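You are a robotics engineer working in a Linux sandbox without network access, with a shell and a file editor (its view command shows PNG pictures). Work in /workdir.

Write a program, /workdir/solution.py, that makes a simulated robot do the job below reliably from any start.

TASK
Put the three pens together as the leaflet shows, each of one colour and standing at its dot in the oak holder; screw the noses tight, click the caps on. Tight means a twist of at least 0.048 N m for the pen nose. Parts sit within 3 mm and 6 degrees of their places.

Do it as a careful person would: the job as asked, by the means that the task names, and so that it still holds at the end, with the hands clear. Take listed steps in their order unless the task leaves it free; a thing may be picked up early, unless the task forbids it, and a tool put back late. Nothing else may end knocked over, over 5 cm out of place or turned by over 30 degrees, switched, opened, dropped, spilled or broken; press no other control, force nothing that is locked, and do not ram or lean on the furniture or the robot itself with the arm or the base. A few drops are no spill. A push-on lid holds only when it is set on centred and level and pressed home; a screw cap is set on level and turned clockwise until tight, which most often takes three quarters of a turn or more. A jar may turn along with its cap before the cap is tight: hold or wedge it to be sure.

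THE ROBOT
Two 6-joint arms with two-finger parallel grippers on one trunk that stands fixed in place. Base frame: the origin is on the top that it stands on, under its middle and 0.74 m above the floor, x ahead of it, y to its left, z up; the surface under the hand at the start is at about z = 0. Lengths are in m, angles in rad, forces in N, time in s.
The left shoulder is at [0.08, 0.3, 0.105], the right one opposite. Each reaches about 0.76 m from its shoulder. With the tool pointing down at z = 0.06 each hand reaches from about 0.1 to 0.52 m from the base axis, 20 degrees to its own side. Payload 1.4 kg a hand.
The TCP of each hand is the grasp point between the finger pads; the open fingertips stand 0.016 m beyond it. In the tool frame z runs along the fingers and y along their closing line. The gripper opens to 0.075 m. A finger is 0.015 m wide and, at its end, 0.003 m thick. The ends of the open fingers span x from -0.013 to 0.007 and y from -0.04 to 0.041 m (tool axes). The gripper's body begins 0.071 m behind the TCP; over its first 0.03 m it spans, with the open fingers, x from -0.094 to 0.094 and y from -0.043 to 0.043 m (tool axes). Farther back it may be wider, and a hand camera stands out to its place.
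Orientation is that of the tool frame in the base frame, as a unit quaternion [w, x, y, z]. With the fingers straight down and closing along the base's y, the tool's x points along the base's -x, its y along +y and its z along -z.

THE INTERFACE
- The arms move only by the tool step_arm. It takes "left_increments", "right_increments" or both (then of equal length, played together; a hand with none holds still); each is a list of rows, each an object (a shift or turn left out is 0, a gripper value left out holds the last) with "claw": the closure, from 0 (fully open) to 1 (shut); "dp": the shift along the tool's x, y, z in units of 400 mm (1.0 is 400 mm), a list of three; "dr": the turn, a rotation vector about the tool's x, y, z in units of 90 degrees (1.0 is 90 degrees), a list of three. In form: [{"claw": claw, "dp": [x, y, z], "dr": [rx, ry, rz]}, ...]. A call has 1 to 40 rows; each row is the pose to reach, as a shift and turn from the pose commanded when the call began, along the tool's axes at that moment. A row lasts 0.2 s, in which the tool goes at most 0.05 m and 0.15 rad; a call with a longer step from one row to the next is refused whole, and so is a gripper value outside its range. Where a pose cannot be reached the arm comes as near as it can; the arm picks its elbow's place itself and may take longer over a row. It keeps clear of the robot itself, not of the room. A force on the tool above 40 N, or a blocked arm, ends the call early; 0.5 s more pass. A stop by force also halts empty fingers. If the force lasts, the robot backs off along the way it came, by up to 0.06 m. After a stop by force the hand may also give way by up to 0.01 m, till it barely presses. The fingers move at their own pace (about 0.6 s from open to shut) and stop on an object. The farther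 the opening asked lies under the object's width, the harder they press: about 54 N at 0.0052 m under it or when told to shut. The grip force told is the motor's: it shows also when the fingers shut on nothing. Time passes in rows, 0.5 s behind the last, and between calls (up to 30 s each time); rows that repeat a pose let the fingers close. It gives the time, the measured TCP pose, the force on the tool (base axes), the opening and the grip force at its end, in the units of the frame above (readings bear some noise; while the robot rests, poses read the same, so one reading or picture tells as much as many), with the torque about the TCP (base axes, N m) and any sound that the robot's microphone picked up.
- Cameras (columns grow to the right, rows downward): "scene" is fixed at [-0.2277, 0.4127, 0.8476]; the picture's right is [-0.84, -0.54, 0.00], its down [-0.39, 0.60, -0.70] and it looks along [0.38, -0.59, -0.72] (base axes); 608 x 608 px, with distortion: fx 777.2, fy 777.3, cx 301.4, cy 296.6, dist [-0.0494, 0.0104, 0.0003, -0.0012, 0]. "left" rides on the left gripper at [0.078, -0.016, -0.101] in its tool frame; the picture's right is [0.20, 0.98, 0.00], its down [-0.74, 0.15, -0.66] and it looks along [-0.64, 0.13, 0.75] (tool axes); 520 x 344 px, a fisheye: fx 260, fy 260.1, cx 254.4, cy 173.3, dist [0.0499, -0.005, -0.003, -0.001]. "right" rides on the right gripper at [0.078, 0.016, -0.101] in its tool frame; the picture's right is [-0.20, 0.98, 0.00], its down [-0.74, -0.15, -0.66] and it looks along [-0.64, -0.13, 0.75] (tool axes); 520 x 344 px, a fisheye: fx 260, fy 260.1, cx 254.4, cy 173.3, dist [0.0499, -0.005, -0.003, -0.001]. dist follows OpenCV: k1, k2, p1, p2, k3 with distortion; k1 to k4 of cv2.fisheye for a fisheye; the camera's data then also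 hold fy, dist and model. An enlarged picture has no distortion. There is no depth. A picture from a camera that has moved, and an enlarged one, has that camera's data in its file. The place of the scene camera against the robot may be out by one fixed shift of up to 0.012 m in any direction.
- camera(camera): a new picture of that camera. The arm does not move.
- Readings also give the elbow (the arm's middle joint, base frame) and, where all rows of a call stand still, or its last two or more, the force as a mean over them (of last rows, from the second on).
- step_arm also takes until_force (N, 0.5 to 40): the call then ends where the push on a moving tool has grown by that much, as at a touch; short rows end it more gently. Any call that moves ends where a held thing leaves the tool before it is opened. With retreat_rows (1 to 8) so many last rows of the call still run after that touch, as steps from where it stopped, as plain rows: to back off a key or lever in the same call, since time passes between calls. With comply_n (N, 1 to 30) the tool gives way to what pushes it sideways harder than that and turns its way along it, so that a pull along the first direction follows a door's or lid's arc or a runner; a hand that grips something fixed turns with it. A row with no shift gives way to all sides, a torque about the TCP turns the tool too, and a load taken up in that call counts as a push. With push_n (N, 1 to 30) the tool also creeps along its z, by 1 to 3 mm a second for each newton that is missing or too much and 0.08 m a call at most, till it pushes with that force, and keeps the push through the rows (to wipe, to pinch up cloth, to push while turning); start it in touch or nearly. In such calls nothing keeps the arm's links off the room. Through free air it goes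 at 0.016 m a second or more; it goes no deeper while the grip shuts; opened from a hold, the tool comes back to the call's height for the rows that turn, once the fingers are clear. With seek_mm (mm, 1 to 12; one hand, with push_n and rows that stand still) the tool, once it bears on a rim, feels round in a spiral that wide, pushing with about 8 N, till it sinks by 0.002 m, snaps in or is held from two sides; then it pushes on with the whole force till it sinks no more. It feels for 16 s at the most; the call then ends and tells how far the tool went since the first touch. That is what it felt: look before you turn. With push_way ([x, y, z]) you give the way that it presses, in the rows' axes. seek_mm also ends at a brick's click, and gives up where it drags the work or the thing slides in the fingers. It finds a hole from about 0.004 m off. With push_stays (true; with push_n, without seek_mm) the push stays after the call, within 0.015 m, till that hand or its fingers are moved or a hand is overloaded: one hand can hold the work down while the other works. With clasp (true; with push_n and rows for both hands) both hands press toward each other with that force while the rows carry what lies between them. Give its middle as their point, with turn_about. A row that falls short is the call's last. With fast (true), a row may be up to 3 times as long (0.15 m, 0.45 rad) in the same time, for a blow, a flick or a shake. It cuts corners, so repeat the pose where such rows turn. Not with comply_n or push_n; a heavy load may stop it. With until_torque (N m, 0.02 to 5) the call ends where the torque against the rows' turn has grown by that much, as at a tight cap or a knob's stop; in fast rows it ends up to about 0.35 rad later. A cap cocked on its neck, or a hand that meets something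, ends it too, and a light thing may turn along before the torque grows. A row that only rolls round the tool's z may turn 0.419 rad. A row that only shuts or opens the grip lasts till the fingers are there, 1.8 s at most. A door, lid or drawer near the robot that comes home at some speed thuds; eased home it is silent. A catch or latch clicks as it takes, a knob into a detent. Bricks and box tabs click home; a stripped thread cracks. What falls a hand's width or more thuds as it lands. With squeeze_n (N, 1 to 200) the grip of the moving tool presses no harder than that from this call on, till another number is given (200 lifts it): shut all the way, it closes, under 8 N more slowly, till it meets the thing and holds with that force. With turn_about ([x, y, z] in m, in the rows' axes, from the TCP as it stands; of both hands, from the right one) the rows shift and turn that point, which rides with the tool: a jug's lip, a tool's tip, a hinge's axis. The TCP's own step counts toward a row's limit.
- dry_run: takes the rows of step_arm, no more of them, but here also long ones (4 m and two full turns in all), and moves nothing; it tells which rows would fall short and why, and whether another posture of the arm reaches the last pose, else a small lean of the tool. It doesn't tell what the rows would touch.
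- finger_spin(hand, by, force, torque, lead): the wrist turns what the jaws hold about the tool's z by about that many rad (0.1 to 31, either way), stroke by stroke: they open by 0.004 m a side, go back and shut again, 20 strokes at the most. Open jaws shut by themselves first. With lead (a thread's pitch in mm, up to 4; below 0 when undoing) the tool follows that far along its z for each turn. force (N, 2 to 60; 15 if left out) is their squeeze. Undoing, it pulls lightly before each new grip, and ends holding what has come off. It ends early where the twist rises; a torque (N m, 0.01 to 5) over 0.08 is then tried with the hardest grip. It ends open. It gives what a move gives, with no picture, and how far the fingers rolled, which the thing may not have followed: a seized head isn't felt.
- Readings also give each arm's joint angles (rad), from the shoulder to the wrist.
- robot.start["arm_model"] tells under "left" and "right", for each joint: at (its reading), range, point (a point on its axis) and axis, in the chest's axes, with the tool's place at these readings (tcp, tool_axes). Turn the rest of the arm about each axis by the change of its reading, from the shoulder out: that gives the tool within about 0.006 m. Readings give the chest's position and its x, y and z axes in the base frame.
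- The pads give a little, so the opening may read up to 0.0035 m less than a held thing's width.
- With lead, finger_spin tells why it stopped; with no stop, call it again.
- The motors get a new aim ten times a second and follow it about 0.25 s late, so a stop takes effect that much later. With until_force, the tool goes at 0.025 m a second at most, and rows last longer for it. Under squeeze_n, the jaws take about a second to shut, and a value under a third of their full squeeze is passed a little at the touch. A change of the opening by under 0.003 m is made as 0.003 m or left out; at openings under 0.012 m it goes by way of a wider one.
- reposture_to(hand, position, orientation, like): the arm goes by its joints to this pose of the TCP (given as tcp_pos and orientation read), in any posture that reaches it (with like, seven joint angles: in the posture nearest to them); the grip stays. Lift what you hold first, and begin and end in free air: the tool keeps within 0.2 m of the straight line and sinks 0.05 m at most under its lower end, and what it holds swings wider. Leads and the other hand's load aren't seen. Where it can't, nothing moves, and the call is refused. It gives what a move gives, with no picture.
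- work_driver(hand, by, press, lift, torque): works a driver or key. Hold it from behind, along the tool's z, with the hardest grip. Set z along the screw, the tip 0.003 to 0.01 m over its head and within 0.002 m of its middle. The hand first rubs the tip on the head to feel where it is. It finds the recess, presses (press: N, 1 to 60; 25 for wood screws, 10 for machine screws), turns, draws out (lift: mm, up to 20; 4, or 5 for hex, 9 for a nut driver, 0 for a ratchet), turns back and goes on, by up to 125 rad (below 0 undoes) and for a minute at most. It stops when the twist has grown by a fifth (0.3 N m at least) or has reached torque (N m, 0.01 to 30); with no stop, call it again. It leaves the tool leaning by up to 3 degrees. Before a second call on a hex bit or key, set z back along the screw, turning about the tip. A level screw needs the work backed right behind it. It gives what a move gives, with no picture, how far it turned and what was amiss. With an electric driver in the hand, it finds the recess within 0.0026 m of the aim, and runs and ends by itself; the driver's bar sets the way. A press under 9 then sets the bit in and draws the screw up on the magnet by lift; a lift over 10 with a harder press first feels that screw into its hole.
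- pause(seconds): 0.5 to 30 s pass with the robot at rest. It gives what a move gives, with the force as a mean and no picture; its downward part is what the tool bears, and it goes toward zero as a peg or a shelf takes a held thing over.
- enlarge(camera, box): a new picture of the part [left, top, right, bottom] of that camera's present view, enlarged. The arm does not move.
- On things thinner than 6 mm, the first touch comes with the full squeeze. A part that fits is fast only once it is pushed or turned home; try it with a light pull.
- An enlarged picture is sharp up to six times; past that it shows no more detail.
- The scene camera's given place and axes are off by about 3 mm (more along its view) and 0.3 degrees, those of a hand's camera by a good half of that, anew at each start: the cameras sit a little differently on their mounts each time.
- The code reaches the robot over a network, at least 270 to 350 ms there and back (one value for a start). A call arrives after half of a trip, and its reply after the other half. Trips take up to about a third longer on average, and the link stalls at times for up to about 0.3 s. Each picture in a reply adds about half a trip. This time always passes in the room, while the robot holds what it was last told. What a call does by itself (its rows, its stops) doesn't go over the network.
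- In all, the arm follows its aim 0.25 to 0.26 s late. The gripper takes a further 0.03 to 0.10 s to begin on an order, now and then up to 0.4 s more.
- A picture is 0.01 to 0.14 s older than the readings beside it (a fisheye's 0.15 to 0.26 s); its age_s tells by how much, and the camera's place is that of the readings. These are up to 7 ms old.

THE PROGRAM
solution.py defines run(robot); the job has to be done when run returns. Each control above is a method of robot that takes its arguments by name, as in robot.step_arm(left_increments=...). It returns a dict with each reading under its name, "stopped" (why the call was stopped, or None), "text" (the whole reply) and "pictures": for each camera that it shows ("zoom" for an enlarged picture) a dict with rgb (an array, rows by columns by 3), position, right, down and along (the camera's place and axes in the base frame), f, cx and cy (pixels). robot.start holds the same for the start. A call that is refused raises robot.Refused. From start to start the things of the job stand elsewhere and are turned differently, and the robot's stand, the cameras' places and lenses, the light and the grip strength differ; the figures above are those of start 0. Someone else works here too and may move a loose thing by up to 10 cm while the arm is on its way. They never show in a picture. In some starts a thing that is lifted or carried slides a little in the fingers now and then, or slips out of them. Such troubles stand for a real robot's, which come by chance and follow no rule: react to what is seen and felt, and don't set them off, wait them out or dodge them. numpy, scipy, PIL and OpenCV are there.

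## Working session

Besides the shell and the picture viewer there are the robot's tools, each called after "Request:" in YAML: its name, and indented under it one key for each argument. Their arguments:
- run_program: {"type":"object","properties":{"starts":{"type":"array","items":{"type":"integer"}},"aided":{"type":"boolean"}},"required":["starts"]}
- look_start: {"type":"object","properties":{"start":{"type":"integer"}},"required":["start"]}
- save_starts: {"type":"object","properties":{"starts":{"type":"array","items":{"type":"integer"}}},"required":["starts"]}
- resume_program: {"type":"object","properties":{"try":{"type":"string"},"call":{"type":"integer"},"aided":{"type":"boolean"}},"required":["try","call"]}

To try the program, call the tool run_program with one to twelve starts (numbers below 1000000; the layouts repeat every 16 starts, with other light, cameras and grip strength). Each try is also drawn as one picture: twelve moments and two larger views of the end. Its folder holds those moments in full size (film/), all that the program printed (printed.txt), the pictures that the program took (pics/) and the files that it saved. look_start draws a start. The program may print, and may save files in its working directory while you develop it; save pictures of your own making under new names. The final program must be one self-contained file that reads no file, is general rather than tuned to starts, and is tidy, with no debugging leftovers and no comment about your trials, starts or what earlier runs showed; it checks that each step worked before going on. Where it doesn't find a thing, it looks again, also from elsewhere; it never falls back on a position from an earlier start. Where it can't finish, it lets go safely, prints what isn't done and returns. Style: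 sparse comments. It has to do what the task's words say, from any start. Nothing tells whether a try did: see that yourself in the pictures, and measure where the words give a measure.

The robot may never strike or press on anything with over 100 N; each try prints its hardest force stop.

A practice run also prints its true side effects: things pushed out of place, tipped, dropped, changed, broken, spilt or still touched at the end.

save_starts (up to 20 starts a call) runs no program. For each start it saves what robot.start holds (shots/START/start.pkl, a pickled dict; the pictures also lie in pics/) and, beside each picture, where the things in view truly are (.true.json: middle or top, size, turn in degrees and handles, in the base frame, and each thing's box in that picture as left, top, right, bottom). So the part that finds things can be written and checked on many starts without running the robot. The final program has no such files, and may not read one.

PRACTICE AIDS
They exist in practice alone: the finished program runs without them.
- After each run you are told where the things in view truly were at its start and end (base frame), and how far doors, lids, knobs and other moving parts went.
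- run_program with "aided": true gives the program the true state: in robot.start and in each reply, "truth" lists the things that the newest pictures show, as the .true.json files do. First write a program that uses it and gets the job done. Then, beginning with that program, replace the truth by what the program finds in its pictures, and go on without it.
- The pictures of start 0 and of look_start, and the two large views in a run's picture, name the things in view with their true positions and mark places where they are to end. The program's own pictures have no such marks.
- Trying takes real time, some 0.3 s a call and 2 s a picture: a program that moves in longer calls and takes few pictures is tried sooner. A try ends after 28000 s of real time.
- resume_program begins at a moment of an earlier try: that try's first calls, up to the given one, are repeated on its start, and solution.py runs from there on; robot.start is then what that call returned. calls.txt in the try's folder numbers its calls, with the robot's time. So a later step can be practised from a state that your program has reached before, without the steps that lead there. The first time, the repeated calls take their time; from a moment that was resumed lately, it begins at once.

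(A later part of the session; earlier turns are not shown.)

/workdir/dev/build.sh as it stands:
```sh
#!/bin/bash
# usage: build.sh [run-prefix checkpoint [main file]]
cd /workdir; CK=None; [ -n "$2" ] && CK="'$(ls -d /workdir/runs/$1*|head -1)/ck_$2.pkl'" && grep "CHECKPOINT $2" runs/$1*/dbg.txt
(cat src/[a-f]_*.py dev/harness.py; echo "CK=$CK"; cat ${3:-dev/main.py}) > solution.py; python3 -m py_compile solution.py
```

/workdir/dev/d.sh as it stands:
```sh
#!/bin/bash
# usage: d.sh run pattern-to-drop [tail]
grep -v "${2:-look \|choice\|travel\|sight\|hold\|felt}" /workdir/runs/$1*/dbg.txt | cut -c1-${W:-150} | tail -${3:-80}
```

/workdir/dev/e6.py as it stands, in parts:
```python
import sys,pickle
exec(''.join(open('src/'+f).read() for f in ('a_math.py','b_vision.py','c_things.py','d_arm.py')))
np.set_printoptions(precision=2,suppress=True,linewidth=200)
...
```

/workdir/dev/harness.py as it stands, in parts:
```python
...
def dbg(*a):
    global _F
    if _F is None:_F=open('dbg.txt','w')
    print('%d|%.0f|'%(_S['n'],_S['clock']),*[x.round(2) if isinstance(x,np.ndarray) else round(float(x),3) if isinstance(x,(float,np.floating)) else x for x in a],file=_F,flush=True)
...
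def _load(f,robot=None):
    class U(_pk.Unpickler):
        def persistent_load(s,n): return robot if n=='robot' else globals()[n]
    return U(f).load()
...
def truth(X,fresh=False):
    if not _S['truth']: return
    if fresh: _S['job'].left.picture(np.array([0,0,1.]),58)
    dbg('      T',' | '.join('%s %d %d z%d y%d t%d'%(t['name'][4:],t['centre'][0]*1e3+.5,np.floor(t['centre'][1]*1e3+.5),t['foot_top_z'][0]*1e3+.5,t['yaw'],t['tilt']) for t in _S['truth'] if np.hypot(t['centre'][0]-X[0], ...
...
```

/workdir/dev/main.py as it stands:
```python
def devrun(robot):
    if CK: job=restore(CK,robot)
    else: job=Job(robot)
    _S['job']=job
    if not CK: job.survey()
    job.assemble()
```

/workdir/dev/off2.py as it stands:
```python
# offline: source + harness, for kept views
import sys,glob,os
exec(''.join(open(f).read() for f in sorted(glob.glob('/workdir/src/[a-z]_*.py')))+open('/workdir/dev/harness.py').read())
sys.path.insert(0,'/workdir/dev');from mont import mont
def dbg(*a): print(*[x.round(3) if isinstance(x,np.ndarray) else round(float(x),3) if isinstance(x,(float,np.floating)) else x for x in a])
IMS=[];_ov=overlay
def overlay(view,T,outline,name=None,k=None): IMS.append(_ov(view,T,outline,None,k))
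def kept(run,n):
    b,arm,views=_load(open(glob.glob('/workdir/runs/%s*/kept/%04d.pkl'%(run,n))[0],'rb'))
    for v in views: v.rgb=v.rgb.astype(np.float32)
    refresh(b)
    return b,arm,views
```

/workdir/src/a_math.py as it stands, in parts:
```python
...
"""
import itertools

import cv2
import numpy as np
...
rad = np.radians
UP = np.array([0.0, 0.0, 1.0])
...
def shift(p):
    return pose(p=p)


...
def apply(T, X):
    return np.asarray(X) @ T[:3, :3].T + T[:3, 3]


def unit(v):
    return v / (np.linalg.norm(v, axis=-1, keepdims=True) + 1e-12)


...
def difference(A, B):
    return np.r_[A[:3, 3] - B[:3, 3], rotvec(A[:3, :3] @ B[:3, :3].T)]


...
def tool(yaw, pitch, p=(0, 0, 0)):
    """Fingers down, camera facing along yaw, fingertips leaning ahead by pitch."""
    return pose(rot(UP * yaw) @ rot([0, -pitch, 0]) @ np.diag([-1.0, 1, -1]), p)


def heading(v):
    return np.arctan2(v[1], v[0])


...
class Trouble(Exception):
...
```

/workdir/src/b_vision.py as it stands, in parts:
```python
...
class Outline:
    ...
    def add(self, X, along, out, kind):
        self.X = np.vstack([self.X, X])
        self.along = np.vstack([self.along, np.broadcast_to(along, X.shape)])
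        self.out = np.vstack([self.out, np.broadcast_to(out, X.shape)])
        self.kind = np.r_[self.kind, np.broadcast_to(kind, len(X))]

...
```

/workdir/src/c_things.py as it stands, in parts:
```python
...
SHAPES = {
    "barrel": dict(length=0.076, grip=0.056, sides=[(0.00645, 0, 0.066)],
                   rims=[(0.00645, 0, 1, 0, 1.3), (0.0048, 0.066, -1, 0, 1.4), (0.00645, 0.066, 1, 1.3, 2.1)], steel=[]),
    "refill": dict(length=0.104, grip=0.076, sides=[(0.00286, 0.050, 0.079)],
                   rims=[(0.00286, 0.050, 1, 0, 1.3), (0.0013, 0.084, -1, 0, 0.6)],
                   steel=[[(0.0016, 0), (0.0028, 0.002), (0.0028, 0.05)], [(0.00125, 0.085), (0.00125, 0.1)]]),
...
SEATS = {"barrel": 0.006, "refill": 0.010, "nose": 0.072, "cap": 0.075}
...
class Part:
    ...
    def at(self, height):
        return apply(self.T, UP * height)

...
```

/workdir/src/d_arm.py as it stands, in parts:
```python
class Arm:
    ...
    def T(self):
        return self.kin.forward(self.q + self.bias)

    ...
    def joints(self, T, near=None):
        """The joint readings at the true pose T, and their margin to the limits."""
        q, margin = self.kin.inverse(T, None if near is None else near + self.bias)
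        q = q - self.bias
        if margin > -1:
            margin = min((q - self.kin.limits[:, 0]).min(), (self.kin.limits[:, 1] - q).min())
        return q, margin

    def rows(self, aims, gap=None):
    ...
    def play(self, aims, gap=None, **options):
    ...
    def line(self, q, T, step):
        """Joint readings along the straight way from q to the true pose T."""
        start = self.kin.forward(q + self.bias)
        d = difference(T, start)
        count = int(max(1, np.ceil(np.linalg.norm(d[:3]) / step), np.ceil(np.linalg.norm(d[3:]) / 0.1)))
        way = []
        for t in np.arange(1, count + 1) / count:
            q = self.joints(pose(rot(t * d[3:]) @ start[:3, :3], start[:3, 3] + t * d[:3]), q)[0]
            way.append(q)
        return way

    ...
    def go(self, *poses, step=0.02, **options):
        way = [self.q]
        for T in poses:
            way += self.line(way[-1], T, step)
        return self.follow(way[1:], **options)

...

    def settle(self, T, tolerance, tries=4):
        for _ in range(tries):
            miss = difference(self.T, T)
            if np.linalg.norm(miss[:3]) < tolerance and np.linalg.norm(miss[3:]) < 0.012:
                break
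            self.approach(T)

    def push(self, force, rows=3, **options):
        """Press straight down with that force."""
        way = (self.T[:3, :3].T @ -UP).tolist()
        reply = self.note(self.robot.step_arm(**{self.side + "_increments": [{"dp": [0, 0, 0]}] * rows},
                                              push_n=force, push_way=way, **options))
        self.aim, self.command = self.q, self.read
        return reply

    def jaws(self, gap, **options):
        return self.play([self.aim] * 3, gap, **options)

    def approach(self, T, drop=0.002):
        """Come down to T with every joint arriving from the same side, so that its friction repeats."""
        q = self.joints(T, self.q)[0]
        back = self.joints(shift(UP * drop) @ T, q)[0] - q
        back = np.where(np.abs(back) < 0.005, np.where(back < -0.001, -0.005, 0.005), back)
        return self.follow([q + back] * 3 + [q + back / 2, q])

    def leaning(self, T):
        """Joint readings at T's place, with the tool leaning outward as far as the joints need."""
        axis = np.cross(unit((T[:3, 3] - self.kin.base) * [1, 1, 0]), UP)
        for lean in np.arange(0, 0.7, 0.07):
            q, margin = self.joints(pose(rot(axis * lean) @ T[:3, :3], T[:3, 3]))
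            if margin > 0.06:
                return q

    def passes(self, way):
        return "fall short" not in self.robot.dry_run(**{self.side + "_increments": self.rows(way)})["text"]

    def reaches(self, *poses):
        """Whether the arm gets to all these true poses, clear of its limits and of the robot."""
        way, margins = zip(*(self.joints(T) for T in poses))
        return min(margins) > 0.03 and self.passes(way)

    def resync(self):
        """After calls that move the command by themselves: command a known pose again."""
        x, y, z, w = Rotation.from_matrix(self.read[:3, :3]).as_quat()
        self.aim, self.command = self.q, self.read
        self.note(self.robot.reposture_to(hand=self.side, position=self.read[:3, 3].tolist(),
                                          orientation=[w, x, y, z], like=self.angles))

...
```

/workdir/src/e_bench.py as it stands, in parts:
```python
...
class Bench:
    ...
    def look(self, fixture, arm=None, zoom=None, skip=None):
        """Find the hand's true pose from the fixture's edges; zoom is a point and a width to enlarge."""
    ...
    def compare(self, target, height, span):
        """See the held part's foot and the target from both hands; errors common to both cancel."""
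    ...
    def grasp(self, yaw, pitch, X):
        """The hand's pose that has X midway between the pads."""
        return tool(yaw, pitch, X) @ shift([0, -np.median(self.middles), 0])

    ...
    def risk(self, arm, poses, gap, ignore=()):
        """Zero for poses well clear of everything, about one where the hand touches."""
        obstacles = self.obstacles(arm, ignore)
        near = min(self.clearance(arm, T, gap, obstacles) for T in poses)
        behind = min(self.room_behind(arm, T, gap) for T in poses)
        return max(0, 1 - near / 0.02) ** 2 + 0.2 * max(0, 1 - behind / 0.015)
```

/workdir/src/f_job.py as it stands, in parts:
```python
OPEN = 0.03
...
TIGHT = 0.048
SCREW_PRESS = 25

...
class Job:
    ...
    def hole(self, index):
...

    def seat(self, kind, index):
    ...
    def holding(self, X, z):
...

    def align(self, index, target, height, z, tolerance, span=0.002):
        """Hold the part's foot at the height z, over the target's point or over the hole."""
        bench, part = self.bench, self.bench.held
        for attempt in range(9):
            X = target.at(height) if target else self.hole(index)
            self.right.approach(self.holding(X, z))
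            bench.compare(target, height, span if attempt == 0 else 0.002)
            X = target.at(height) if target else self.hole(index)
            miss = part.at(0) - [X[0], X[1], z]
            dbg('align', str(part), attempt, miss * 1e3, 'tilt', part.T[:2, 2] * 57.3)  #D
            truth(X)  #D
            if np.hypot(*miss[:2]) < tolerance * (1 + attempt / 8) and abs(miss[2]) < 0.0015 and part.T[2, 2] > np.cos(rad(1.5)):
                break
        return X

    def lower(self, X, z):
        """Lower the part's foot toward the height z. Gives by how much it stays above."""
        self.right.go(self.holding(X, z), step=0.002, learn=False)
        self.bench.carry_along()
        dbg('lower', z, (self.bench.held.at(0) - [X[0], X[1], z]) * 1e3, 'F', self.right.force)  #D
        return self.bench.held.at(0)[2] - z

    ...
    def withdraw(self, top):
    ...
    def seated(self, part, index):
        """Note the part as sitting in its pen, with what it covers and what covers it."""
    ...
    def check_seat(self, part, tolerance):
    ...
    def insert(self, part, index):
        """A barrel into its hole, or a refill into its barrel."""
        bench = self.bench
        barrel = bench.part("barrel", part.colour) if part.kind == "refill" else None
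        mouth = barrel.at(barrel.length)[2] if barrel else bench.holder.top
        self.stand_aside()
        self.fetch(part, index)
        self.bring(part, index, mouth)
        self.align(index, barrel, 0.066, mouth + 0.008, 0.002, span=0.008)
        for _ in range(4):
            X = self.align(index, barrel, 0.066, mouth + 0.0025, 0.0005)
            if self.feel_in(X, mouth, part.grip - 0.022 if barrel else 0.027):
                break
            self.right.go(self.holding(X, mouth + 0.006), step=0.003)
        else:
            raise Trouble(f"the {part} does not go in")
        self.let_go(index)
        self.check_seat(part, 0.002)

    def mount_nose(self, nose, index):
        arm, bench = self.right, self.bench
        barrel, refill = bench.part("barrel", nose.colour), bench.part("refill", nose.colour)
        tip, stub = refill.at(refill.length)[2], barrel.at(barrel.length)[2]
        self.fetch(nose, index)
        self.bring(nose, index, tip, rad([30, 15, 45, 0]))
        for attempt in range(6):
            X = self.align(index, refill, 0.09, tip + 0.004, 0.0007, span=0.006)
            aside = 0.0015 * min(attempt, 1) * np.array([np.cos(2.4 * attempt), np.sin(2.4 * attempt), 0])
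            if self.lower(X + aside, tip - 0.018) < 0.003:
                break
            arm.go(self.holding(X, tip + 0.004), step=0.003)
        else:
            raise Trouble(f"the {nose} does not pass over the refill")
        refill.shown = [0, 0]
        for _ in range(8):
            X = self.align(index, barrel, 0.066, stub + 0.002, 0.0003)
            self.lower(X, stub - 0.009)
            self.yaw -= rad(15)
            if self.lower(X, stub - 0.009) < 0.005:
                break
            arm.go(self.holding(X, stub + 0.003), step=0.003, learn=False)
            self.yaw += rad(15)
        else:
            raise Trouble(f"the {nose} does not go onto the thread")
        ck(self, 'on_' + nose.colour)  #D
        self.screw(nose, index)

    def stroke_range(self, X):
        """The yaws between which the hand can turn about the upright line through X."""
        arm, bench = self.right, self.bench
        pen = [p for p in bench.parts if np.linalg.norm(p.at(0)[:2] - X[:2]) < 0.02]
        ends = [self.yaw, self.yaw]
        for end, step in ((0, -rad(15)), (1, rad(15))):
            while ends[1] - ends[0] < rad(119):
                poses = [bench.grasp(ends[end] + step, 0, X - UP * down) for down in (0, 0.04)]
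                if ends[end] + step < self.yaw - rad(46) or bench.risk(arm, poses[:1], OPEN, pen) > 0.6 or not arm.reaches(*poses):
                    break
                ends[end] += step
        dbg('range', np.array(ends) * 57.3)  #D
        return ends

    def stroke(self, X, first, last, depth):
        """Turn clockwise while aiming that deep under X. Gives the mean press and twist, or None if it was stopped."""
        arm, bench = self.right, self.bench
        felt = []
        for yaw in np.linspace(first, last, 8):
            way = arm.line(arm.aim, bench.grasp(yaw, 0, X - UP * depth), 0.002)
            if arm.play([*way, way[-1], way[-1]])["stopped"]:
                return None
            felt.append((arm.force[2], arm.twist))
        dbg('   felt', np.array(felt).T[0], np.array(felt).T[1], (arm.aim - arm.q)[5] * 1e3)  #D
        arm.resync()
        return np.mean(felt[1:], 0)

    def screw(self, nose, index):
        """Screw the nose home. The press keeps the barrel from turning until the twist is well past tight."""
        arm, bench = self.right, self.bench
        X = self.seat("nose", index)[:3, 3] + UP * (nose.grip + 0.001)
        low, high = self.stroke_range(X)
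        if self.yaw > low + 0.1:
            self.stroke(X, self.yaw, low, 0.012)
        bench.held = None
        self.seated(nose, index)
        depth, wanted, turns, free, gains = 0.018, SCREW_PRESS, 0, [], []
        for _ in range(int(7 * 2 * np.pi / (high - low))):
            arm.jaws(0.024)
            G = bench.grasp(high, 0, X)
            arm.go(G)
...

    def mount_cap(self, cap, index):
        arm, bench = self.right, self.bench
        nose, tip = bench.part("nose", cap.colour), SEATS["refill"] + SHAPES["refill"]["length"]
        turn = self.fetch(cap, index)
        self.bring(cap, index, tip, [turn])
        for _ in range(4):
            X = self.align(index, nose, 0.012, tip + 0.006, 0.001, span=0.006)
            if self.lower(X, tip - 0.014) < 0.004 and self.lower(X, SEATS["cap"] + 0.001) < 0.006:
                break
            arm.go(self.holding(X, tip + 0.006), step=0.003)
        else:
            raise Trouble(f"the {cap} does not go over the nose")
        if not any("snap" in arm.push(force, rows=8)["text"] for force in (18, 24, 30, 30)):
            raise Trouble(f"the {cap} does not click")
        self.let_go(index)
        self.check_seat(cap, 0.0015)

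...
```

```bash
cd /workdir && cat > dev/ed.py <<'E'
def sub(f,a,b,c=1):
    f='/workdir/src/'+f;s=open(f).read();assert a in s,(f,a);open(f,'w').write(s.replace(a,b) if c==0 else s.replace(a,b,c))
def between(f,a,b,new):
    f='/workdir/src/'+f;s=open(f).read();i=s.index(a);j=s.index(b,i) if b else len(s);open(f,'w').write(s[:i]+new+s[j:])
E
python3 - <<'E'
exec(open('dev/ed.py').read())
f='d_arm.py'
between(f,'    def settle(','    def push(','''    def settle(self, T, tolerance, tries=4, point=np.zeros(3)):
        """Approach T again and again until that point of the tool is within the tolerance; friction scatters it."""
        for attempt in range(tries):
            miss = apply(self.T, point) - apply(T, point)
            turn = np.linalg.norm(difference(self.T, T)[3:])
            if np.hypot(*miss[:2]) < tolerance * (1 + attempt / 15) and abs(miss[2]) < max(tolerance, 0.0012) and turn < 0.02:
                break
            if np.linalg.norm(miss) > 0.006 or turn > 0.06:
                self.go(T, step=0.004)
            else:
                self.approach(T)
        dbg('    settled', attempt, miss * 1e3)  #D

''')
between(f,'    def approach(','    def leaning(','''    def approach(self, T):
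        """Back off and come down to T, so that every joint arrives from the same side each time."""
        q = self.joints(T, self.q)[0]
        back = self.joints(shift(UP * 0.002) @ T, q)[0] - q
        back = np.where(back < -0.001, np.minimum(back, -0.007), np.maximum(back, 0.007))
        way, joint = (back < 0).astype(int), np.arange(6)
        if not self.play([q + back + self.lag[1 - way, joint]] * 3 + [q + self.lag[way, joint]] * 3)["stopped"]:
            self.lag[way, joint] += 0.3 * np.clip(q - self.q, -0.008, 0.008)

''')
sub(f,'np.linalg.norm(d[3:]) / 0.1)','np.linalg.norm(d[3:]) / 0.115)')
f='f_job.py'
between(f,'    def align(','    def lower(','''    def align(self, index, target, height, z, tolerance, span=0.002):
        """Hold the part's foot at the height z, over the target's point or over the hole."""
        bench, part = self.bench, self.bench.held
        X = target.at(height) if target else self.hole(index)
        for attempt in range(6):
            self.right.settle(self.holding(X, z), tolerance, 12, bench.hold[:3, 3])
            bench.compare(target, height, span if attempt == 0 else 0.002)
            X = target.at(height) if target else self.hole(index)
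            miss = part.at(0) - [X[0], X[1], z]
            dbg('align', str(part), attempt, miss * 1e3, 'tilt', part.T[:2, 2] * 57.3)  #D
            truth(X)  #D
            if np.hypot(*miss[:2]) < tolerance * (1.3 + attempt / 6) and abs(miss[2]) < 0.002 and part.T[2, 2] > np.cos(rad(1.5)):
                break
        return X

''')
sub(f,'''        self.align(index, barrel, 0.066, mouth + 0.008, 0.002, span=0.008)
''','''        self.align(index, barrel, 0.066, mouth + 0.009, 0.004, span=0.008)
''')
sub(f,'mouth + 0.0025, 0.0005)','mouth + 0.0025, 0.0006)')
sub(f,'''        for _ in range(8):
            X = self.align(index, barrel, 0.066, stub + 0.002, 0.0003)''','''        for _ in range(12):
            X = self.align(index, barrel, 0.066, stub + 0.002, 0.00035)''')
between(f,'    def stroke_range(','    def mount_cap','''    def stroke_range(self, X):
        """The yaws between which the hand can turn about the upright line through X."""
        arm, bench = self.right, self.bench
        pen = [p for p in bench.parts if np.linalg.norm(p.at(0)[:2] - X[:2]) < 0.02]
        ends = [self.yaw, self.yaw]
        for end, step in ((0, -rad(15)), (1, rad(15))):
            while ends[1] - ends[0] < rad(119):
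                poses = [bench.grasp(ends[end] + step, 0, X - UP * down) for down in (0, 0.04)]
                if ends[end] + step < self.yaw - rad(46) or bench.risk(arm, poses[:1], OPEN, pen) > 0.6 or not arm.reaches(*poses):
                    break
                ends[end] += step
        dbg('range', np.array(ends) * 57.3)  #D
        return ends

    def stroke(self, aim, first, last, stops=0):
        """Turn clockwise while aiming at a point under the grip. Gives the mean press and twist, or None if stopped."""
        arm, bench = self.right, self.bench
        way, felt = arm.line(arm.aim, bench.grasp(first, 0, aim), 0.003), []
        for yaw in np.linspace(first, last, max(1, stops) + 1)[1:]:
            way += arm.line(way[-1] if way else arm.aim, bench.grasp(yaw, 0, aim), 0.01)
            if arm.play([*way, way[-1], way[-1]])["stopped"]:
                return None
            way = []
            felt.append((arm.force[2], arm.twist))
        dbg('   felt', np.array(felt).T[0], np.array(felt).T[1], (arm.aim - arm.q)[5] * 1e3)  #D
        arm.resync()
        return np.mean(felt, 0)

    def screw(self, nose, index):
        """Screw the nose home, pressing the barrel down; at the end the pen is also wedged in its hole."""
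        arm, bench = self.right, self.bench
        X = self.seat("nose", index)[:3, 3] + UP * (nose.grip + 0.001)
        low, high = self.stroke_range(X)
        if self.yaw > low + 0.1:
            self.stroke(X - UP * 0.012, self.yaw, low)
        bench.held = None
        self.seated(nose, index)
        sideways = np.cross(UP, unit((X - arm.kin.base) * [1, 1, 0]))
        depth, turns, free, tight = 0.018, 0, [], 0
        for _ in range(int(8 * 2 * np.pi / (high - low))):
            arm.jaws(OPEN)
            G = bench.grasp(high, 0, X)
            arm.go(G)
            bench.look(bench.holder)
            arm.settle(G, 0.0015)
            arm.jaws(0, squeeze_n=54)
            last = turns > THREAD_TURNS
            measure = last or (turns > 0.6 and len(free) < 3)
            wedge = min(0.028, 0.018 + 0.006 * (turns - THREAD_TURNS)) if last else 0
            felt = self.stroke(X - UP * depth + sideways * wedge, high, low, 8 * measure)
            if felt is None:
                depth *= 0.85
                continue
            press, twist = felt
            turns += (high - low) / (2 * np.pi)
            if last:
                tight += twist - np.mean(free) > 1.15 * TIGHT
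            elif measure:
                free.append(twist)
            dbg('stroke', turns, 'press', press, 'twist', twist, 'gain', twist - np.mean(free or [0]), 'depth', depth, wedge)  #D
            if measure: truth(X, True)  #D
            if tight == 2:
                break
            depth = min(0.04, depth * np.clip((SCREW_PRESS / max(press, 1)) ** 0.6, 0.8, 1.2))
        else:
            raise Trouble(f"the {nose} does not come tight")
        arm.jaws(OPEN)
        self.withdraw(SEATS["refill"] + SHAPES["refill"]["length"])
        self.check_seat(nose, 0.0015)

''')
sub(f,'SCREW_PRESS = 25','THREAD_TURNS = 3.5\nSCREW_PRESS = 22')
E
dev/build.sh 035 06
```

```text
357|525| CHECKPOINT 06 call 357
```

Request:
resume_program:
  try: "035_start0"
  call: 357
  aided: true

```text
start 0: the program ran to its end; ended at 1754 s after 654 calls; force stops 1, the hardest at 40 N; side effects: none; picture: runs/040_start0/film.png
truly, at the start (base frame, m): pen barrel middle [0.217, 0.075, 0.043], turned -90.0 degrees; pen refill middle [0.153, 0.025, 0.057], turned -90.0 degrees; pen barrel middle [0.217, 0.025, 0.043], turned -90.0 degrees; pen refill middle [0.153, 0.075, 0.057], turned -90.0 degrees; pen barrel middle [0.217, 0.125, 0.043], turned -90.0 degrees; pen refill middle [0.153, 0.125, 0.057], turned -90.0 degrees; pen nose middle [0.153, -0.445, 0.03], turned -90.0 degrees; pen cap middle [0.218, -0.395, 0.042], turned -90.0 degrees; pen nose middle [0.153, -0.345, 0.03], turned -90.0 degrees; pen cap middle [0.218, -0.345, 0.042], turned -90.0 degrees; pen nose middle [0.153, -0.395, 0.03], turned -90.0 degrees; pen cap middle [0.218, -0.445, 0.042], turned -90.0 degrees; leaflet middle [0.341, -0.048, 0.133], turned -89.0 degrees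; magazine file middle [0.475, -0.68, 0.155], turned -92.0 degrees
truly, at the end (base frame, m): pen barrel middle [0.193, -0.095, 0.044], turned -113.0 degrees; pen refill middle [0.193, -0.095, 0.062], turned -144.0 degrees; pen barrel middle [0.193, -0.16, 0.044], turned 16.0 degrees; pen refill middle [0.193, -0.159, 0.062], turned -65.0 degrees; pen barrel middle [0.193, -0.225, 0.044], turned -110.0 degrees; pen refill middle [0.193, -0.224, 0.062], turned -75.0 degrees; pen nose middle [0.193, -0.095, 0.09], turned -2.0 degrees; pen cap middle [0.218, -0.395, 0.042], turned -90.0 degrees; pen nose middle [0.193, -0.16, 0.09], turned 82.0 degrees; pen cap middle [0.218, -0.345, 0.042], turned -90.0 degrees; pen nose middle [0.193, -0.225, 0.09], turned 119.0 degrees; pen cap middle [0.218, -0.445, 0.042], turned -90.0 degrees; leaflet middle [0.341, -0.048, 0.133], turned -89.0 degrees
EXC Refused('the rows must be a list of 1 to 40 entries')
```

```bash
cd /workdir && dev/d.sh 040 'look \|choice\|travel\|sight\|hold\|felt\|settled' 300 | sed 's/| refill[^|]*//' | awk '/align/{a=1;print;next} /  T /&&a{a=0;next} {a=0;print}' | tail -130
```

```text
357|0| CHECKPOINT 06 call 357
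369|547| shut green nose 11.2 [-0.28 -0.03  0.15]
385|566| align green nose 0 [-0.76  1.14 -0.47] tilt [0.06 0.15]
390|571| align green nose 1 [ 0.4   0.03 -0.26] tilt [-0.06  0.08]
391|576| lower 0.096 [-0.15 -0.24  0.  ] F [2.5 1.7 1.9]
397|580| align green nose 0 [-0.74 -0.04 -1.17] tilt [-0.    0.08]
408|596| align green nose 1 [-0.85  0.15 -0.14] tilt [ 0.03 -0.08]
413|600| align green nose 2 [-0.31 -0.2   0.04] tilt [ 0.11 -0.03]
414|605| lower 0.073 [ 0.27 -0.27  1.74] F [0.1 2.  4.9]
415|607| lower 0.073 [-0.44 -0.6   2.14] F [1.9 2.2 5.1]
415|607| CHECKPOINT on_green call 415
423|607| range [-28.12  91.89]
432|632| stroke 0.333 press 17.6 twist 0.08 gain 0.08 depth 0.018 0
438|648| stroke 0.667 press 21.3 twist 0.11 gain 0.11 depth 0.021 0
451|674| stroke 1.0 press 19.387 twist 0.075 gain 0.0 depth 0.021 0
452|674|       T barrel 192 -224 z6 y147 t1 | nose 192 -224 z74 y-23 t1
465|700| stroke 1.333 press 21.075 twist 0.082 gain 0.004 depth 0.023 0
466|700|       T barrel 192 -224 z6 y142 t1 | nose 192 -224 z73 y-140 t1
479|726| stroke 1.667 press 21.262 twist 0.075 gain -0.002 depth 0.023 0
480|726|       T barrel 192 -224 z6 y134 t1 | nose 192 -224 z73 y101 t1
486|743| stroke 2.0 press 23.6 twist 0.11 gain 0.033 depth 0.024 0
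492|760| stroke 2.333 press 22.5 twist 0.11 gain 0.033 depth 0.023 0
498|776| stroke 2.667 press 21.1 twist 0.09 gain 0.012 depth 0.022 0
504|792| stroke 3.0 press 22.9 twist 0.11 gain 0.033 depth 0.023 0
510|809| stroke 3.333 press 22.4 twist 0.1 gain 0.023 depth 0.022 0
517|827| stroke 3.667 press 21.9 twist 0.1 gain 0.023 depth 0.022 0
530|853| stroke 4.0 press 20.15 twist 0.17 gain 0.093 depth 0.022 0.019
531|853|       T barrel 192 -224 z6 y129 t5 | nose 190 -221 z71 y-2 t5
544|880| stroke 4.333 press 22.775 twist 0.133 gain 0.055 depth 0.023 0.021
545|880|       T barrel 192 -223 z5 y11 t5 | nose 189 -220 z71 y-120 t6
558|907| stroke 4.667 press 21.537 twist 0.146 gain 0.069 depth 0.023 0.023
559|907|       T barrel 192 -223 z5 y-101 t5 | nose 189 -220 z71 y128 t6
563|912| CHECK green nose [0.89 0.32] 0.111 0.854
563|912|       T barrel 193 -225 z6 y-110 t0 | nose 193 -225 z72 y119 t0
563|912| CHECKPOINT 07 call 563
579|932| shut red nose 10.8 [-0.2   0.89  0.06]
594|948| align red nose 0 [-0.63  1.58 -1.88] tilt [-0.16  0.6 ]
599|952| align red nose 1 [ 0.54  0.2  -0.33] tilt [-0.23  0.13]
600|958| lower 0.096 [ 0.28 -0.74  0.53] F [1.1 2.8 2.3]
605|960| align red nose 0 [-0.4  -0.91 -0.26] tilt [0.02 0.28]
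610|964| align red nose 1 [-0.96  0.9  -0.51] tilt [ 0.3  -0.03]
626|990| align red nose 2 [ 0.5  -0.16 -0.76] tilt [-0.04 -0.1 ]
627|995| lower 0.073 [-1.23  0.73  7.78] F [ 3.1  2.1 14.7]
628|997| lower 0.073 [-0.5  -1.21  1.77] F [1.6 2.6 3.1]
628|997| CHECKPOINT on_red call 628
636|997| range [-43.12  76.89]
645|1022| stroke 0.333 press 15.7 twist 0.11 gain 0.11 depth 0.018 0
651|1038| stroke 0.667 press 20.7 twist 0.1 gain 0.1 depth 0.022 0
664|1064| stroke 1.0 press 19.512 twist 0.089 gain 0.0 depth 0.022 0
665|1064|       T barrel 192 -159 z6 y-111 t1 | nose 191 -159 z74 y-72 t1
678|1090| stroke 1.333 press 19.688 twist 0.073 gain -0.008 depth 0.024 0
679|1090|       T barrel 192 -159 z6 y-118 t1 | nose 192 -159 z73 y168 t0
692|1117| stroke 1.667 press 22.125 twist 0.08 gain -0.0 depth 0.026 0
693|1117|       T barrel 192 -159 z6 y-123 t1 | nose 192 -159 z73 y51 t1
699|1134| stroke 2.0 press 22.0 twist 0.07 gain -0.01 depth 0.026 0
705|1150| stroke 2.333 press 22.5 twist 0.1 gain 0.02 depth 0.026 0
712|1169| stroke 2.667 press 19.4 twist 0.1 gain 0.02 depth 0.025 0
718|1186| stroke 3.0 press 23.0 twist 0.14 gain 0.06 depth 0.027 0
724|1202| stroke 3.333 press 20.4 twist 0.12 gain 0.04 depth 0.027 0
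731|1221| stroke 3.667 press 24.6 twist 0.16 gain 0.08 depth 0.028 0
745|1250| stroke 4.0 press 23.6 twist 0.133 gain 0.052 depth 0.026 0.019
746|1250|       T barrel 192 -159 z6 y-124 t4 | nose 189 -157 z72 y-58 t4
759|1277| stroke 4.333 press 23.225 twist 0.14 gain 0.06 depth 0.025 0.021
760|1277|       T barrel 192 -159 z6 y128 t4 | nose 189 -157 z72 y-166 t4
773|1303| stroke 4.667 press 22.425 twist 0.147 gain 0.067 depth 0.024 0.023
774|1303|       T barrel 191 -159 z6 y11 t5 | nose 188 -156 z71 y77 t6
778|1308| CHECK red nose [0.72 0.19] 0.247 0.927
778|1308|       T barrel 193 -160 z6 y16 t0 | nose 193 -160 z72 y82 t0
778|1308| CHECKPOINT 08 call 778
789|1327| shut blue nose 11.2 [-0.48 -0.14 -0.47]
805|1347| align blue nose 0 [-0.56  0.94 -1.93] tilt [0.03 0.23]
810|1351| align blue nose 1 [-0.59 -0.37 -0.91] tilt [-0.05  0.15]
811|1357| lower 0.096 [-0.21  0.13  1.16] F [1.6 3.5 2.5]
826|1379| align blue nose 0 [-0.58 -0.81 -0.57] tilt [0.05 0.34]
832|1385| align blue nose 1 [-0.43 -0.03  0.32] tilt [-0.13 -0.15]
833|1389| lower 0.073 [-1.57  1.24  7.63] F [ 1.5  2.4 11.3]
834|1391| lower 0.073 [-0.87  1.74  7.96] F [2.3 4.1 6.8]
843|1401| align blue nose 0 [-0.12 -0.05 -0.09] tilt [-0.09  0.01]
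844|1405| lower 0.073 [-0.11  0.24  1.42] F [-0.2  1.   4.2]
845|1407| lower 0.073 [-1.12  0.58  2.06] F [2.5 3.5 3.6]
845|1407| CHECKPOINT on_blue call 845
853|1407| range [-43.12  76.89]
862|1432| stroke 0.333 press 12.9 twist 0.09 gain 0.09 depth 0.018 0
868|1449| stroke 0.667 press 17.3 twist 0.07 gain 0.07 depth 0.022 0
881|1475| stroke 1.0 press 19.088 twist 0.084 gain 0.0 depth 0.025 0
882|1475|       T barrel 192 -95 z6 y-119 t1 | nose 192 -96 z74 y-38 t1
894|1501|   <step_arm> ['stopped in row 5 (right hand): the force on the tool passed its limit at 40 N (the readings are from after the']
908|1530| stroke 1.333 press 15.812 twist 0.067 gain -0.008 depth 0.023 0
909|1530|       T barrel 192 -95 z6 y-129 t1 | nose 192 -95 z73 y83 t1
923|1558| stroke 1.667 press 20.037 twist 0.073 gain -0.002 depth 0.028 0
924|1558|       T barrel 192 -95 z6 y-134 t1 | nose 192 -96 z73 y-35 t1
930|1576| stroke 2.0 press 22.0 twist 0.06 gain -0.015 depth 0.029 0
936|1593| stroke 2.333 press 22.7 twist 0.1 gain 0.025 depth 0.029 0
943|1612| stroke 2.667 press 22.0 twist 0.14 gain 0.065 depth 0.029 0
949|1629| stroke 3.0 press 22.5 twist 0.09 gain 0.015 depth 0.029 0
955|1646| stroke 3.333 press 20.4 twist 0.11 gain 0.035 depth 0.028 0
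962|1665| stroke 3.667 press 22.3 twist 0.12 gain 0.045 depth 0.03 0
975|1692| stroke 4.0 press 22.625 twist 0.121 gain 0.047 depth 0.029 0.019
976|1692|       T barrel 191 -94 z6 y109 t4 | nose 188 -93 z72 y-140 t4
989|1719| stroke 4.333 press 22.188 twist 0.148 gain 0.073 depth 0.029 0.021
990|1719|       T barrel 192 -94 z6 y-3 t3 | nose 189 -94 z72 y108 t4
1003|1747| stroke 4.667 press 22.6 twist 0.157 gain 0.083 depth 0.029 0.023
1004|1747|       T barrel 191 -94 z6 y-120 t4 | nose 188 -93 z72 y-9 t5
1008|1752| CHECK blue nose [0.96 0.44] 0.569 0.866
1008|1752|       T barrel 193 -95 z6 y-113 t0 | nose 193 -95 z72 y-2 t0
1008|1752| CHECKPOINT 09 call 1008
1011|1752| EXC Traceback (most recent call last):
    if value < 0.9 and arm.passes(way):
                       ~~~~~~~~~~^^^^^
  File "solution.py", line 635, in passes
    return "fall short" not in self.robot.dry_run(**{self.side + "_increments": self.rows(way)})["text"]
                               ~~~~~~~~~~~~~~~~~~^^^^^^^^^^^^^^^^^^^^^^^^^^^^^^^^^^^^^^^^^^^^^^^
  File "solution.py", line 1285, in g
    r=f(**k)
    return self._answer()
           ~~~~~~~~~~~~^^
Refused: the rows must be a list of 1 to 40 entries

1011|1752| real time 580.611 cpu 18.47
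```

```bash
cd /workdir && python3 - <<'E'
exec(open('dev/ed.py').read())
sub('d_arm.py','''        return "fall short" not in self.robot.dry_run(**{self.side + "_increments": self.rows(way)})["text"]''','''        rows = self.rows(way[::-1][::1 + len(way) // 40][::-1])
        return "fall short" not in self.robot.dry_run(**{self.side + "_increments": rows})["text"]''')
E
dev/build.sh 040 09
```

```text
1008|1752| CHECKPOINT 09 call 1008
```

Request:
resume_program:
  try: "040_start0"
  call: 1008
  aided: true

```text
start 0: the program ran to its end; ended at 1820 s after 47 calls; force stops 1, the hardest at 40 N; side effects: none; picture: runs/041_start0/film.png
truly, at the start (base frame, m): pen barrel middle [0.217, 0.075, 0.043], turned -90.0 degrees; pen refill middle [0.153, 0.025, 0.057], turned -90.0 degrees; pen barrel middle [0.217, 0.025, 0.043], turned -90.0 degrees; pen refill middle [0.153, 0.075, 0.057], turned -90.0 degrees; pen barrel middle [0.217, 0.125, 0.043], turned -90.0 degrees; pen refill middle [0.153, 0.125, 0.057], turned -90.0 degrees; pen nose middle [0.153, -0.445, 0.03], turned -90.0 degrees; pen cap middle [0.218, -0.395, 0.042], turned -90.0 degrees; pen nose middle [0.153, -0.345, 0.03], turned -90.0 degrees; pen cap middle [0.218, -0.345, 0.042], turned -90.0 degrees; pen nose middle [0.153, -0.395, 0.03], turned -90.0 degrees; pen cap middle [0.218, -0.445, 0.042], turned -90.0 degrees; leaflet middle [0.341, -0.048, 0.133], turned -89.0 degrees; magazine file middle [0.475, -0.68, 0.155], turned -92.0 degrees
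truly, at the end (base frame, m): pen barrel middle [0.193, -0.095, 0.044], turned -113.0 degrees; pen refill middle [0.193, -0.095, 0.062], turned -144.0 degrees; pen barrel middle [0.193, -0.16, 0.044], turned 16.0 degrees; pen refill middle [0.193, -0.159, 0.062], turned -65.0 degrees; pen barrel middle [0.193, -0.225, 0.044], turned -110.0 degrees; pen nose middle [0.193, -0.095, 0.09], turned -2.0 degrees; pen cap middle [0.218, -0.395, 0.042], turned -90.0 degrees; pen nose middle [0.193, -0.16, 0.09], turned 82.0 degrees; pen cap middle [0.218, -0.345, 0.042], turned -90.0 degrees; pen nose middle [0.193, -0.225, 0.09], turned 119.0 degrees; pen cap middle [0.194, -0.225, 0.105], turned -90.0 degrees; leaflet middle [0.341, -0.048, 0.133], turned -89.0 degrees
EXC Trouble('the right arm cannot reach that place')
```

```bash
cd /workdir && dev/d.sh 041 'look \|hold\|felt\|settled' 100 | sed 's/| refill[^|]*//'
```

```text
1008|0| CHECKPOINT 09 call 1008
1010|0| choice right 0.203 18.597 [ 0.21 -0.44  0.1 ]
1011|0| travel right [ 0.21 -0.44  0.1 ] cost 0.045 45 top 0.165
1022|1776| shut green cap 14.4 [-0.28  0.91  0.11]
1025|1778| choice right 0.0 18.845 [ 0.19 -0.22  0.17]
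1026|1778| travel right [ 0.19 -0.22  0.17] cost 0.031 31 top 0.189
1029|1787| choice left 0.212 -81.122 [ 0.16 -0.02  0.14]
1030|1787| travel left [ 0.16 -0.02  0.14] cost 0.011 11 top 0.157
1037|1794|     sight right green nose 0.85 68 [-0.01  0.09] lean -0.216
1037|1794|     sight left green nose 0.774 41 [1.49 0.26] lean -0.081
1037|1794|     sight right green cap 0.778 42 [1.24 0.11] lean -0.021
1037|1794|     sight left green cap 0.885 54 [0.46 0.4 ] lean 0.406
1037|1794| align green cap 0 [-0.71  1.28  0.96] tilt [ 0.19 -0.16]
1037|1794|       T barrel 193 -225 z6 y-110 t0 | nose 193 -225 z72 y119 t0 | cap 193 -223 z121 y-90 t1
1043|1800|     sight right green nose 0.845 49 [0.11 0.28] lean -0.104
1043|1800|     sight left green nose 0.792 38 [-0.04  0.25] lean -0.047
1043|1800|     sight right green cap 0.792 38 [ 0.03 -0.4 ] lean 0.007
1043|1800|     sight left green cap 0.831 49 [-0.23  0.24] lean 0.118
1043|1800| align green cap 1 [-0.48  0.22 -0.51] tilt [ 0.25 -0.06]
1043|1800|       T barrel 193 -225 z6 y-110 t0 | nose 193 -225 z72 y119 t0 | cap 193 -224 z119 y-90 t1
1044|1806| lower 0.1 [ 0.09 -0.2   0.58] F [3.  2.  2.1]
1045|1810| lower 0.076 [0.11 0.37 0.47] F [2.1 2.9 2.5]
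1046|1812|   <step_arm> ['heard: snap']
1051|1818|     sight left green cap 0.8 80 [1.58 0.51] lean 0.005
1051|1818| CHECK green cap [1.58 0.51] 0.005 0.8
1051|1818|       T barrel 193 -225 z6 y-110 t0 | nose 193 -225 z72 y119 t0 | cap 194 -225 z75 y-90 t0
1051|1818| CHECKPOINT 10 call 1051
1055|1818| EXC Traceback (most recent call last):
  File "solution.py", line 1363, in devrun
    job.assemble()
    ~~~~~~~~~~~~^^
  File "solution.py", line 1272, in assemble
    {"nose": self.mount_nose, "cap": self.mount_cap}.get(part.kind, self.insert)(part, index)
    ~~~~~~~~~~~~~~~~~~~~~~~~~~~~~~~~~~~~~~~~~~~~~~~~~~~~~~~~~~~~~~~~~~~~~~~~~~~~^^^^^^^^^^^^^
  File "solution.py", line 1249, in mount_cap
    turn = self.fetch(cap, index)
  File "solution.py", line 1025, in fetch
    turn, G = self.first_in_reach(arm, options)
              ~~~~~~~~~~~~~~~~~~~^^^^^^^^^^^^^^
  File "solution.py", line 1003, in first_in_reach
    raise Trouble(f"the {arm.side} arm cannot reach that place")
<run_path>.Trouble: the right arm cannot reach that place

1055|1818| real time 29.803 cpu 3.989
```

```bash
cd /workdir && python3 - <<'E'
import pickle,glob
L=pickle.load(open(glob.glob('runs/041*/log.pkl')[0],'rb'))
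for n,name,k,r in L:
    if name=='dry_run' and n>1050: print(n,r['text'][:700],'\n')
E
cat > dev/t9.py <<'E'
exec(open('/workdir/dev/off2.py').read())
job,_=_load(open(glob.glob('runs/041*/ck_10.pkl')[0],'rb'))
arm,b=job.right,job.bench;part=b.part('cap','red');rack=part.fixture
for pitch in (0,10,20):
  for turn in (-51,-34,-17,0,17,34,51):
    G=b.grasp(heading(rack.T[:3,0])+rad(turn),rad(pitch),part.at(part.grip));poses=[shift(UP*0.051)@G,G]
    print(pitch,turn,round(b.risk(arm,poses,OPEN,[part,rack]),2),[round(arm.joints(T)[1],2) for T in poses],arm.joints(G)[0])
print(arm.kin.limits.T,arm.bias)
E
python3 dev/t9.py
```

```text
1052 right hand would fall short: row 2, 3, 4 (row 2: the arm would meet the robot's body; short by 0.026 m and 0.0 rad; another posture of the arm reaches the last pose) 

1053 right hand would fall short: row 2, 3 (row 2: the arm would meet the robot's body; short by 0.031 m and 0.0 rad; another posture of the arm reaches the last pose) 

1054 right hand would fall short: row 3, 4 (row 3: the arm would meet the robot's body; short by 0.187 m and 0.0 rad; another posture of the arm reaches the last pose) 

1055 right hand would fall short: row 3, 4 (row 3: the arm would meet the robot's body; short by 0.137 m and 0.0 rad; another posture of the arm reaches the last pose) 

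0 -51 1.39 [np.float64(0.26), np.float64(0.48)] [-0.4066 -0.2587  2.3393  1.0583  1.5734  0.4332]
0 -34 0.69 [np.float64(0.27), np.float64(0.48)] [-0.3441 -0.2423  2.3272  1.054   1.5734  0.199 ]
0 -17 0.44 [np.float64(0.27), np.float64(0.48)] [-0.2795 -0.2383  2.3242  1.053   1.5734 -0.0331]
0 0 0.29 [np.float64(0.27), np.float64(0.48)] [-0.2154 -0.2469  2.3306  1.0552  1.5734 -0.2657]
0 17 0.43 [np.float64(0.26), np.float64(0.48)] [-0.1543 -0.268   2.346   1.0609  1.5734 -0.5014]
0 34 0.45 [np.float64(0.25), np.float64(0.47)] [-0.0992 -0.3009  2.3691  1.0707  1.5734 -0.743 ]
0 51 0.26 [np.float64(0.23), np.float64(0.45)] [-0.0535 -0.3446  2.3981  1.0854  1.5734 -0.994 ]
10 -51 0.92 [np.float64(0.34), np.float64(0.55)] [-0.3303 -0.4262  2.4298  0.9845  1.6616  0.5028]
10 -34 0.36 [np.float64(0.36), np.float64(0.57)] [-0.3063 -0.4263  2.4307  0.9657  1.618   0.233 ]
10 -17 0.19 [np.float64(0.36), np.float64(0.58)] [-0.2813 -0.4277  2.4318  0.9602  1.5713 -0.0347]
10 0 0.06 [np.float64(0.35), np.float64(0.57)] [-0.257  -0.4303  2.4329  0.9686  1.5246 -0.3032]
10 17 0.25 [np.float64(0.33), np.float64(0.55)] [-0.235  -0.4338  2.434   0.9903  1.4811 -0.5752]
10 34 0.35 [np.float64(0.3), np.float64(0.51)] [-0.2171 -0.4378  2.435   1.0242  1.4439 -0.8532]
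10 51 0.08 [np.float64(0.26), np.float64(0.47)] [-0.2047 -0.4415  2.4359  1.0682  1.4162 -1.1391]
20 -51 0.47 [np.float64(0.41), np.float64(0.54)] [-0.2256 -0.5892  2.5187  0.9248  1.7782  0.5847]
20 -34 0.13 [np.float64(0.44), np.float64(0.52)] [-0.2525 -0.618   2.5348  0.8888  1.679   0.2728]
20 -17 0.01 [np.float64(0.45), np.float64(0.51)] [-0.2838 -0.6289  2.5406  0.8782  1.5684 -0.0366]
20 0 0.01 [np.float64(0.44), np.float64(0.52)] [-0.3161 -0.6205  2.5355  0.8938  1.4579 -0.3471]
20 17 0.13 [np.float64(0.4), np.float64(0.53)] [-0.3455 -0.5936  2.52    0.9345  1.3594 -0.6625]
20 34 0.36 [np.float64(0.33), np.float64(0.54)] [-0.3688 -0.5509  2.4959  0.9967  1.2834 -0.9837]
20 51 0.01 [np.float64(0.25), np.float64(0.46)] [-0.3841 -0.4974  2.4661  1.0737  1.2374 -1.3082]
[[-2.5831 -1.5359  0.0349 -1.5359  0.0349 -2.0595]
 [ 3.0194  2.0595  3.0543  1.5359  3.1067  2.0595]] [ 0.0003  0.0058 -0.0005 -0.0026 -0.0025  0.0228]
```

```bash
cd /workdir && python3 - <<'E'
import pickle,glob
L=pickle.load(open(glob.glob('runs/038*/log.pkl')[0],'rb'))
for n,name,k,r in L:
    if n in(631,): print([l for l in r['text'].split('\n') if 'reach' in l])
exec(open('dev/ed.py').read())
between('d_arm.py','    def passes(','    def resync(','''    def short_rows(self, way):
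        text = self.robot.dry_run(**{self.side + "_increments": self.rows(way)})["text"]
        found = re.search(r"fall short: row ([\\d, ]+)", text)
        return {int(n) - 1 for n in re.findall(r"\\d+", found[1])} if found else set()

    def passes(self, way):
        return not self.short_rows(way[::-1][::1 + len(way) // 40][::-1])

    def reaches(self, *poses, spare=0.0):
        """Whether the arm gets to these true poses, and nearer its base by spare, without meeting the robot."""
        if min(self.joints(T)[1] for T in poses) < 0.03:
            return False
        way, last, rows = [], self.T, set()
        for T in poses:
            for U in (last, T) if np.linalg.norm((T - last)[:2, 3]) > 0.03 else ():
                out = unit((U[:3, 3] - self.kin.base) * [1, 1, 0])
                way.append(self.joints(tool(heading(out), rad(10), self.kin.base + 0.26 * out + 0.1 * UP))[0])
            rows.add(len(way))
            way.append(self.joints(shift(-spare * unit((T[:3, 3] - self.kin.base) * [1, 1, 0])) @ T)[0])
            last = T
        return not rows & self.short_rows(way)

''')
sub('a_math.py','import itertools\n','import itertools\nimport re\n')
E
cat > dev/x7.py <<'E'
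KEEP=OVERLAYS=False
def devrun(robot):
    job=Job(robot);arm=job.right
    def margin(T):
        if arm.joints(T)[1]<0.03: return ' L'
        best=' -'
        for m in (0,4,8,14,24):
            if not arm.reaches(T,spare=m*1e-3): break
            best='%2d'%m
        return best
    for name,X in (('red cap',[0.217,-0.345,0.052]),('blue cap',[0.217,-0.395,0.052]),('green low',[0.193,-0.225,0.085]),('green high',[0.193,-0.225,0.168]),('red low',[0.193,-0.16,0.085]),('blue high',[0.193,-0.095,0.168])):
        dbg(name)
        for pitch in (0,5,10,15,20):
            dbg('  %2d:'%pitch,*[margin(tool(rad(y),rad(pitch),X)) for y in (-45,-30,-15,0,15,30,45)])
    for name,X,pitches in (('red nose',[0.153,-0.345,0.034],(-10,-5,0)),('green nose',[0.153,-0.395,0.034],(-5,0,5)),('nose hover green',[0.193,-0.225,0.148],(-10,-5,0)),('nose hover blue',[0.193,-0.095,0.148],(-10,-5,0)),('stroke green',[0.193,-0.225,0.065],(0,)),('stroke red',[0.193,-0.16,0.065],(0,)),('barrel green',[0.193,-0.225,0.06],(10,20)),('refill green hi',[0.193,-0.225,0.172],(10,20))):
        dbg(name)
        for pitch in pitches:
            dbg('  %3d:'%pitch,*[margin(tool(rad(y),rad(pitch),X)) for y in range(-135,136,15)])
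E
dev/build.sh "" "" dev/x7.py
```

```text
["right hand out of reach, approached as far as the arm can: row 3 (row 3: the arm would meet the robot's body; short by 0.0 m and 0.14 rad)"]
```

Request:
run_program:
  starts: [0]

```text
start 0: the program ran to its end; ended at 452 s after 1496 calls; force stops 0; side effects: none; picture: runs/042_start0/film.png
truly, at the start (base frame, m): pen barrel middle [0.217, 0.075, 0.043], turned -90.0 degrees; pen refill middle [0.153, 0.025, 0.057], turned -90.0 degrees; pen barrel middle [0.217, 0.025, 0.043], turned -90.0 degrees; pen refill middle [0.153, 0.075, 0.057], turned -90.0 degrees; pen barrel middle [0.217, 0.125, 0.043], turned -90.0 degrees; pen refill middle [0.153, 0.125, 0.057], turned -90.0 degrees; pen nose middle [0.153, -0.445, 0.03], turned -90.0 degrees; pen cap middle [0.218, -0.395, 0.042], turned -90.0 degrees; pen nose middle [0.153, -0.345, 0.03], turned -90.0 degrees; pen cap middle [0.218, -0.345, 0.042], turned -90.0 degrees; pen nose middle [0.153, -0.395, 0.03], turned -90.0 degrees; pen cap middle [0.218, -0.445, 0.042], turned -90.0 degrees; leaflet middle [0.341, -0.048, 0.133], turned -89.0 degrees; magazine file middle [0.475, -0.68, 0.155], turned -92.0 degrees
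truly, at the end (base frame, m): pen barrel middle [0.217, 0.075, 0.043], turned -90.0 degrees; pen refill middle [0.153, 0.025, 0.057], turned -90.0 degrees; pen barrel middle [0.217, 0.025, 0.043], turned -90.0 degrees; pen refill middle [0.153, 0.075, 0.057], turned -90.0 degrees; pen barrel middle [0.217, 0.125, 0.043], turned -90.0 degrees; pen refill middle [0.153, 0.125, 0.057], turned -90.0 degrees; pen nose middle [0.153, -0.445, 0.03], turned -90.0 degrees; pen cap middle [0.218, -0.395, 0.042], turned -90.0 degrees; pen nose middle [0.153, -0.345, 0.03], turned -90.0 degrees; pen cap middle [0.218, -0.345, 0.042], turned -90.0 degrees; pen nose middle [0.153, -0.395, 0.03], turned -90.0 degrees; pen cap middle [0.218, -0.445, 0.042], turned -90.0 degrees; leaflet middle [0.341, -0.048, 0.133], turned -89.0 degrees; magazine file middle [0.475, -0.68, 0.155], turned -92.0 degrees
```

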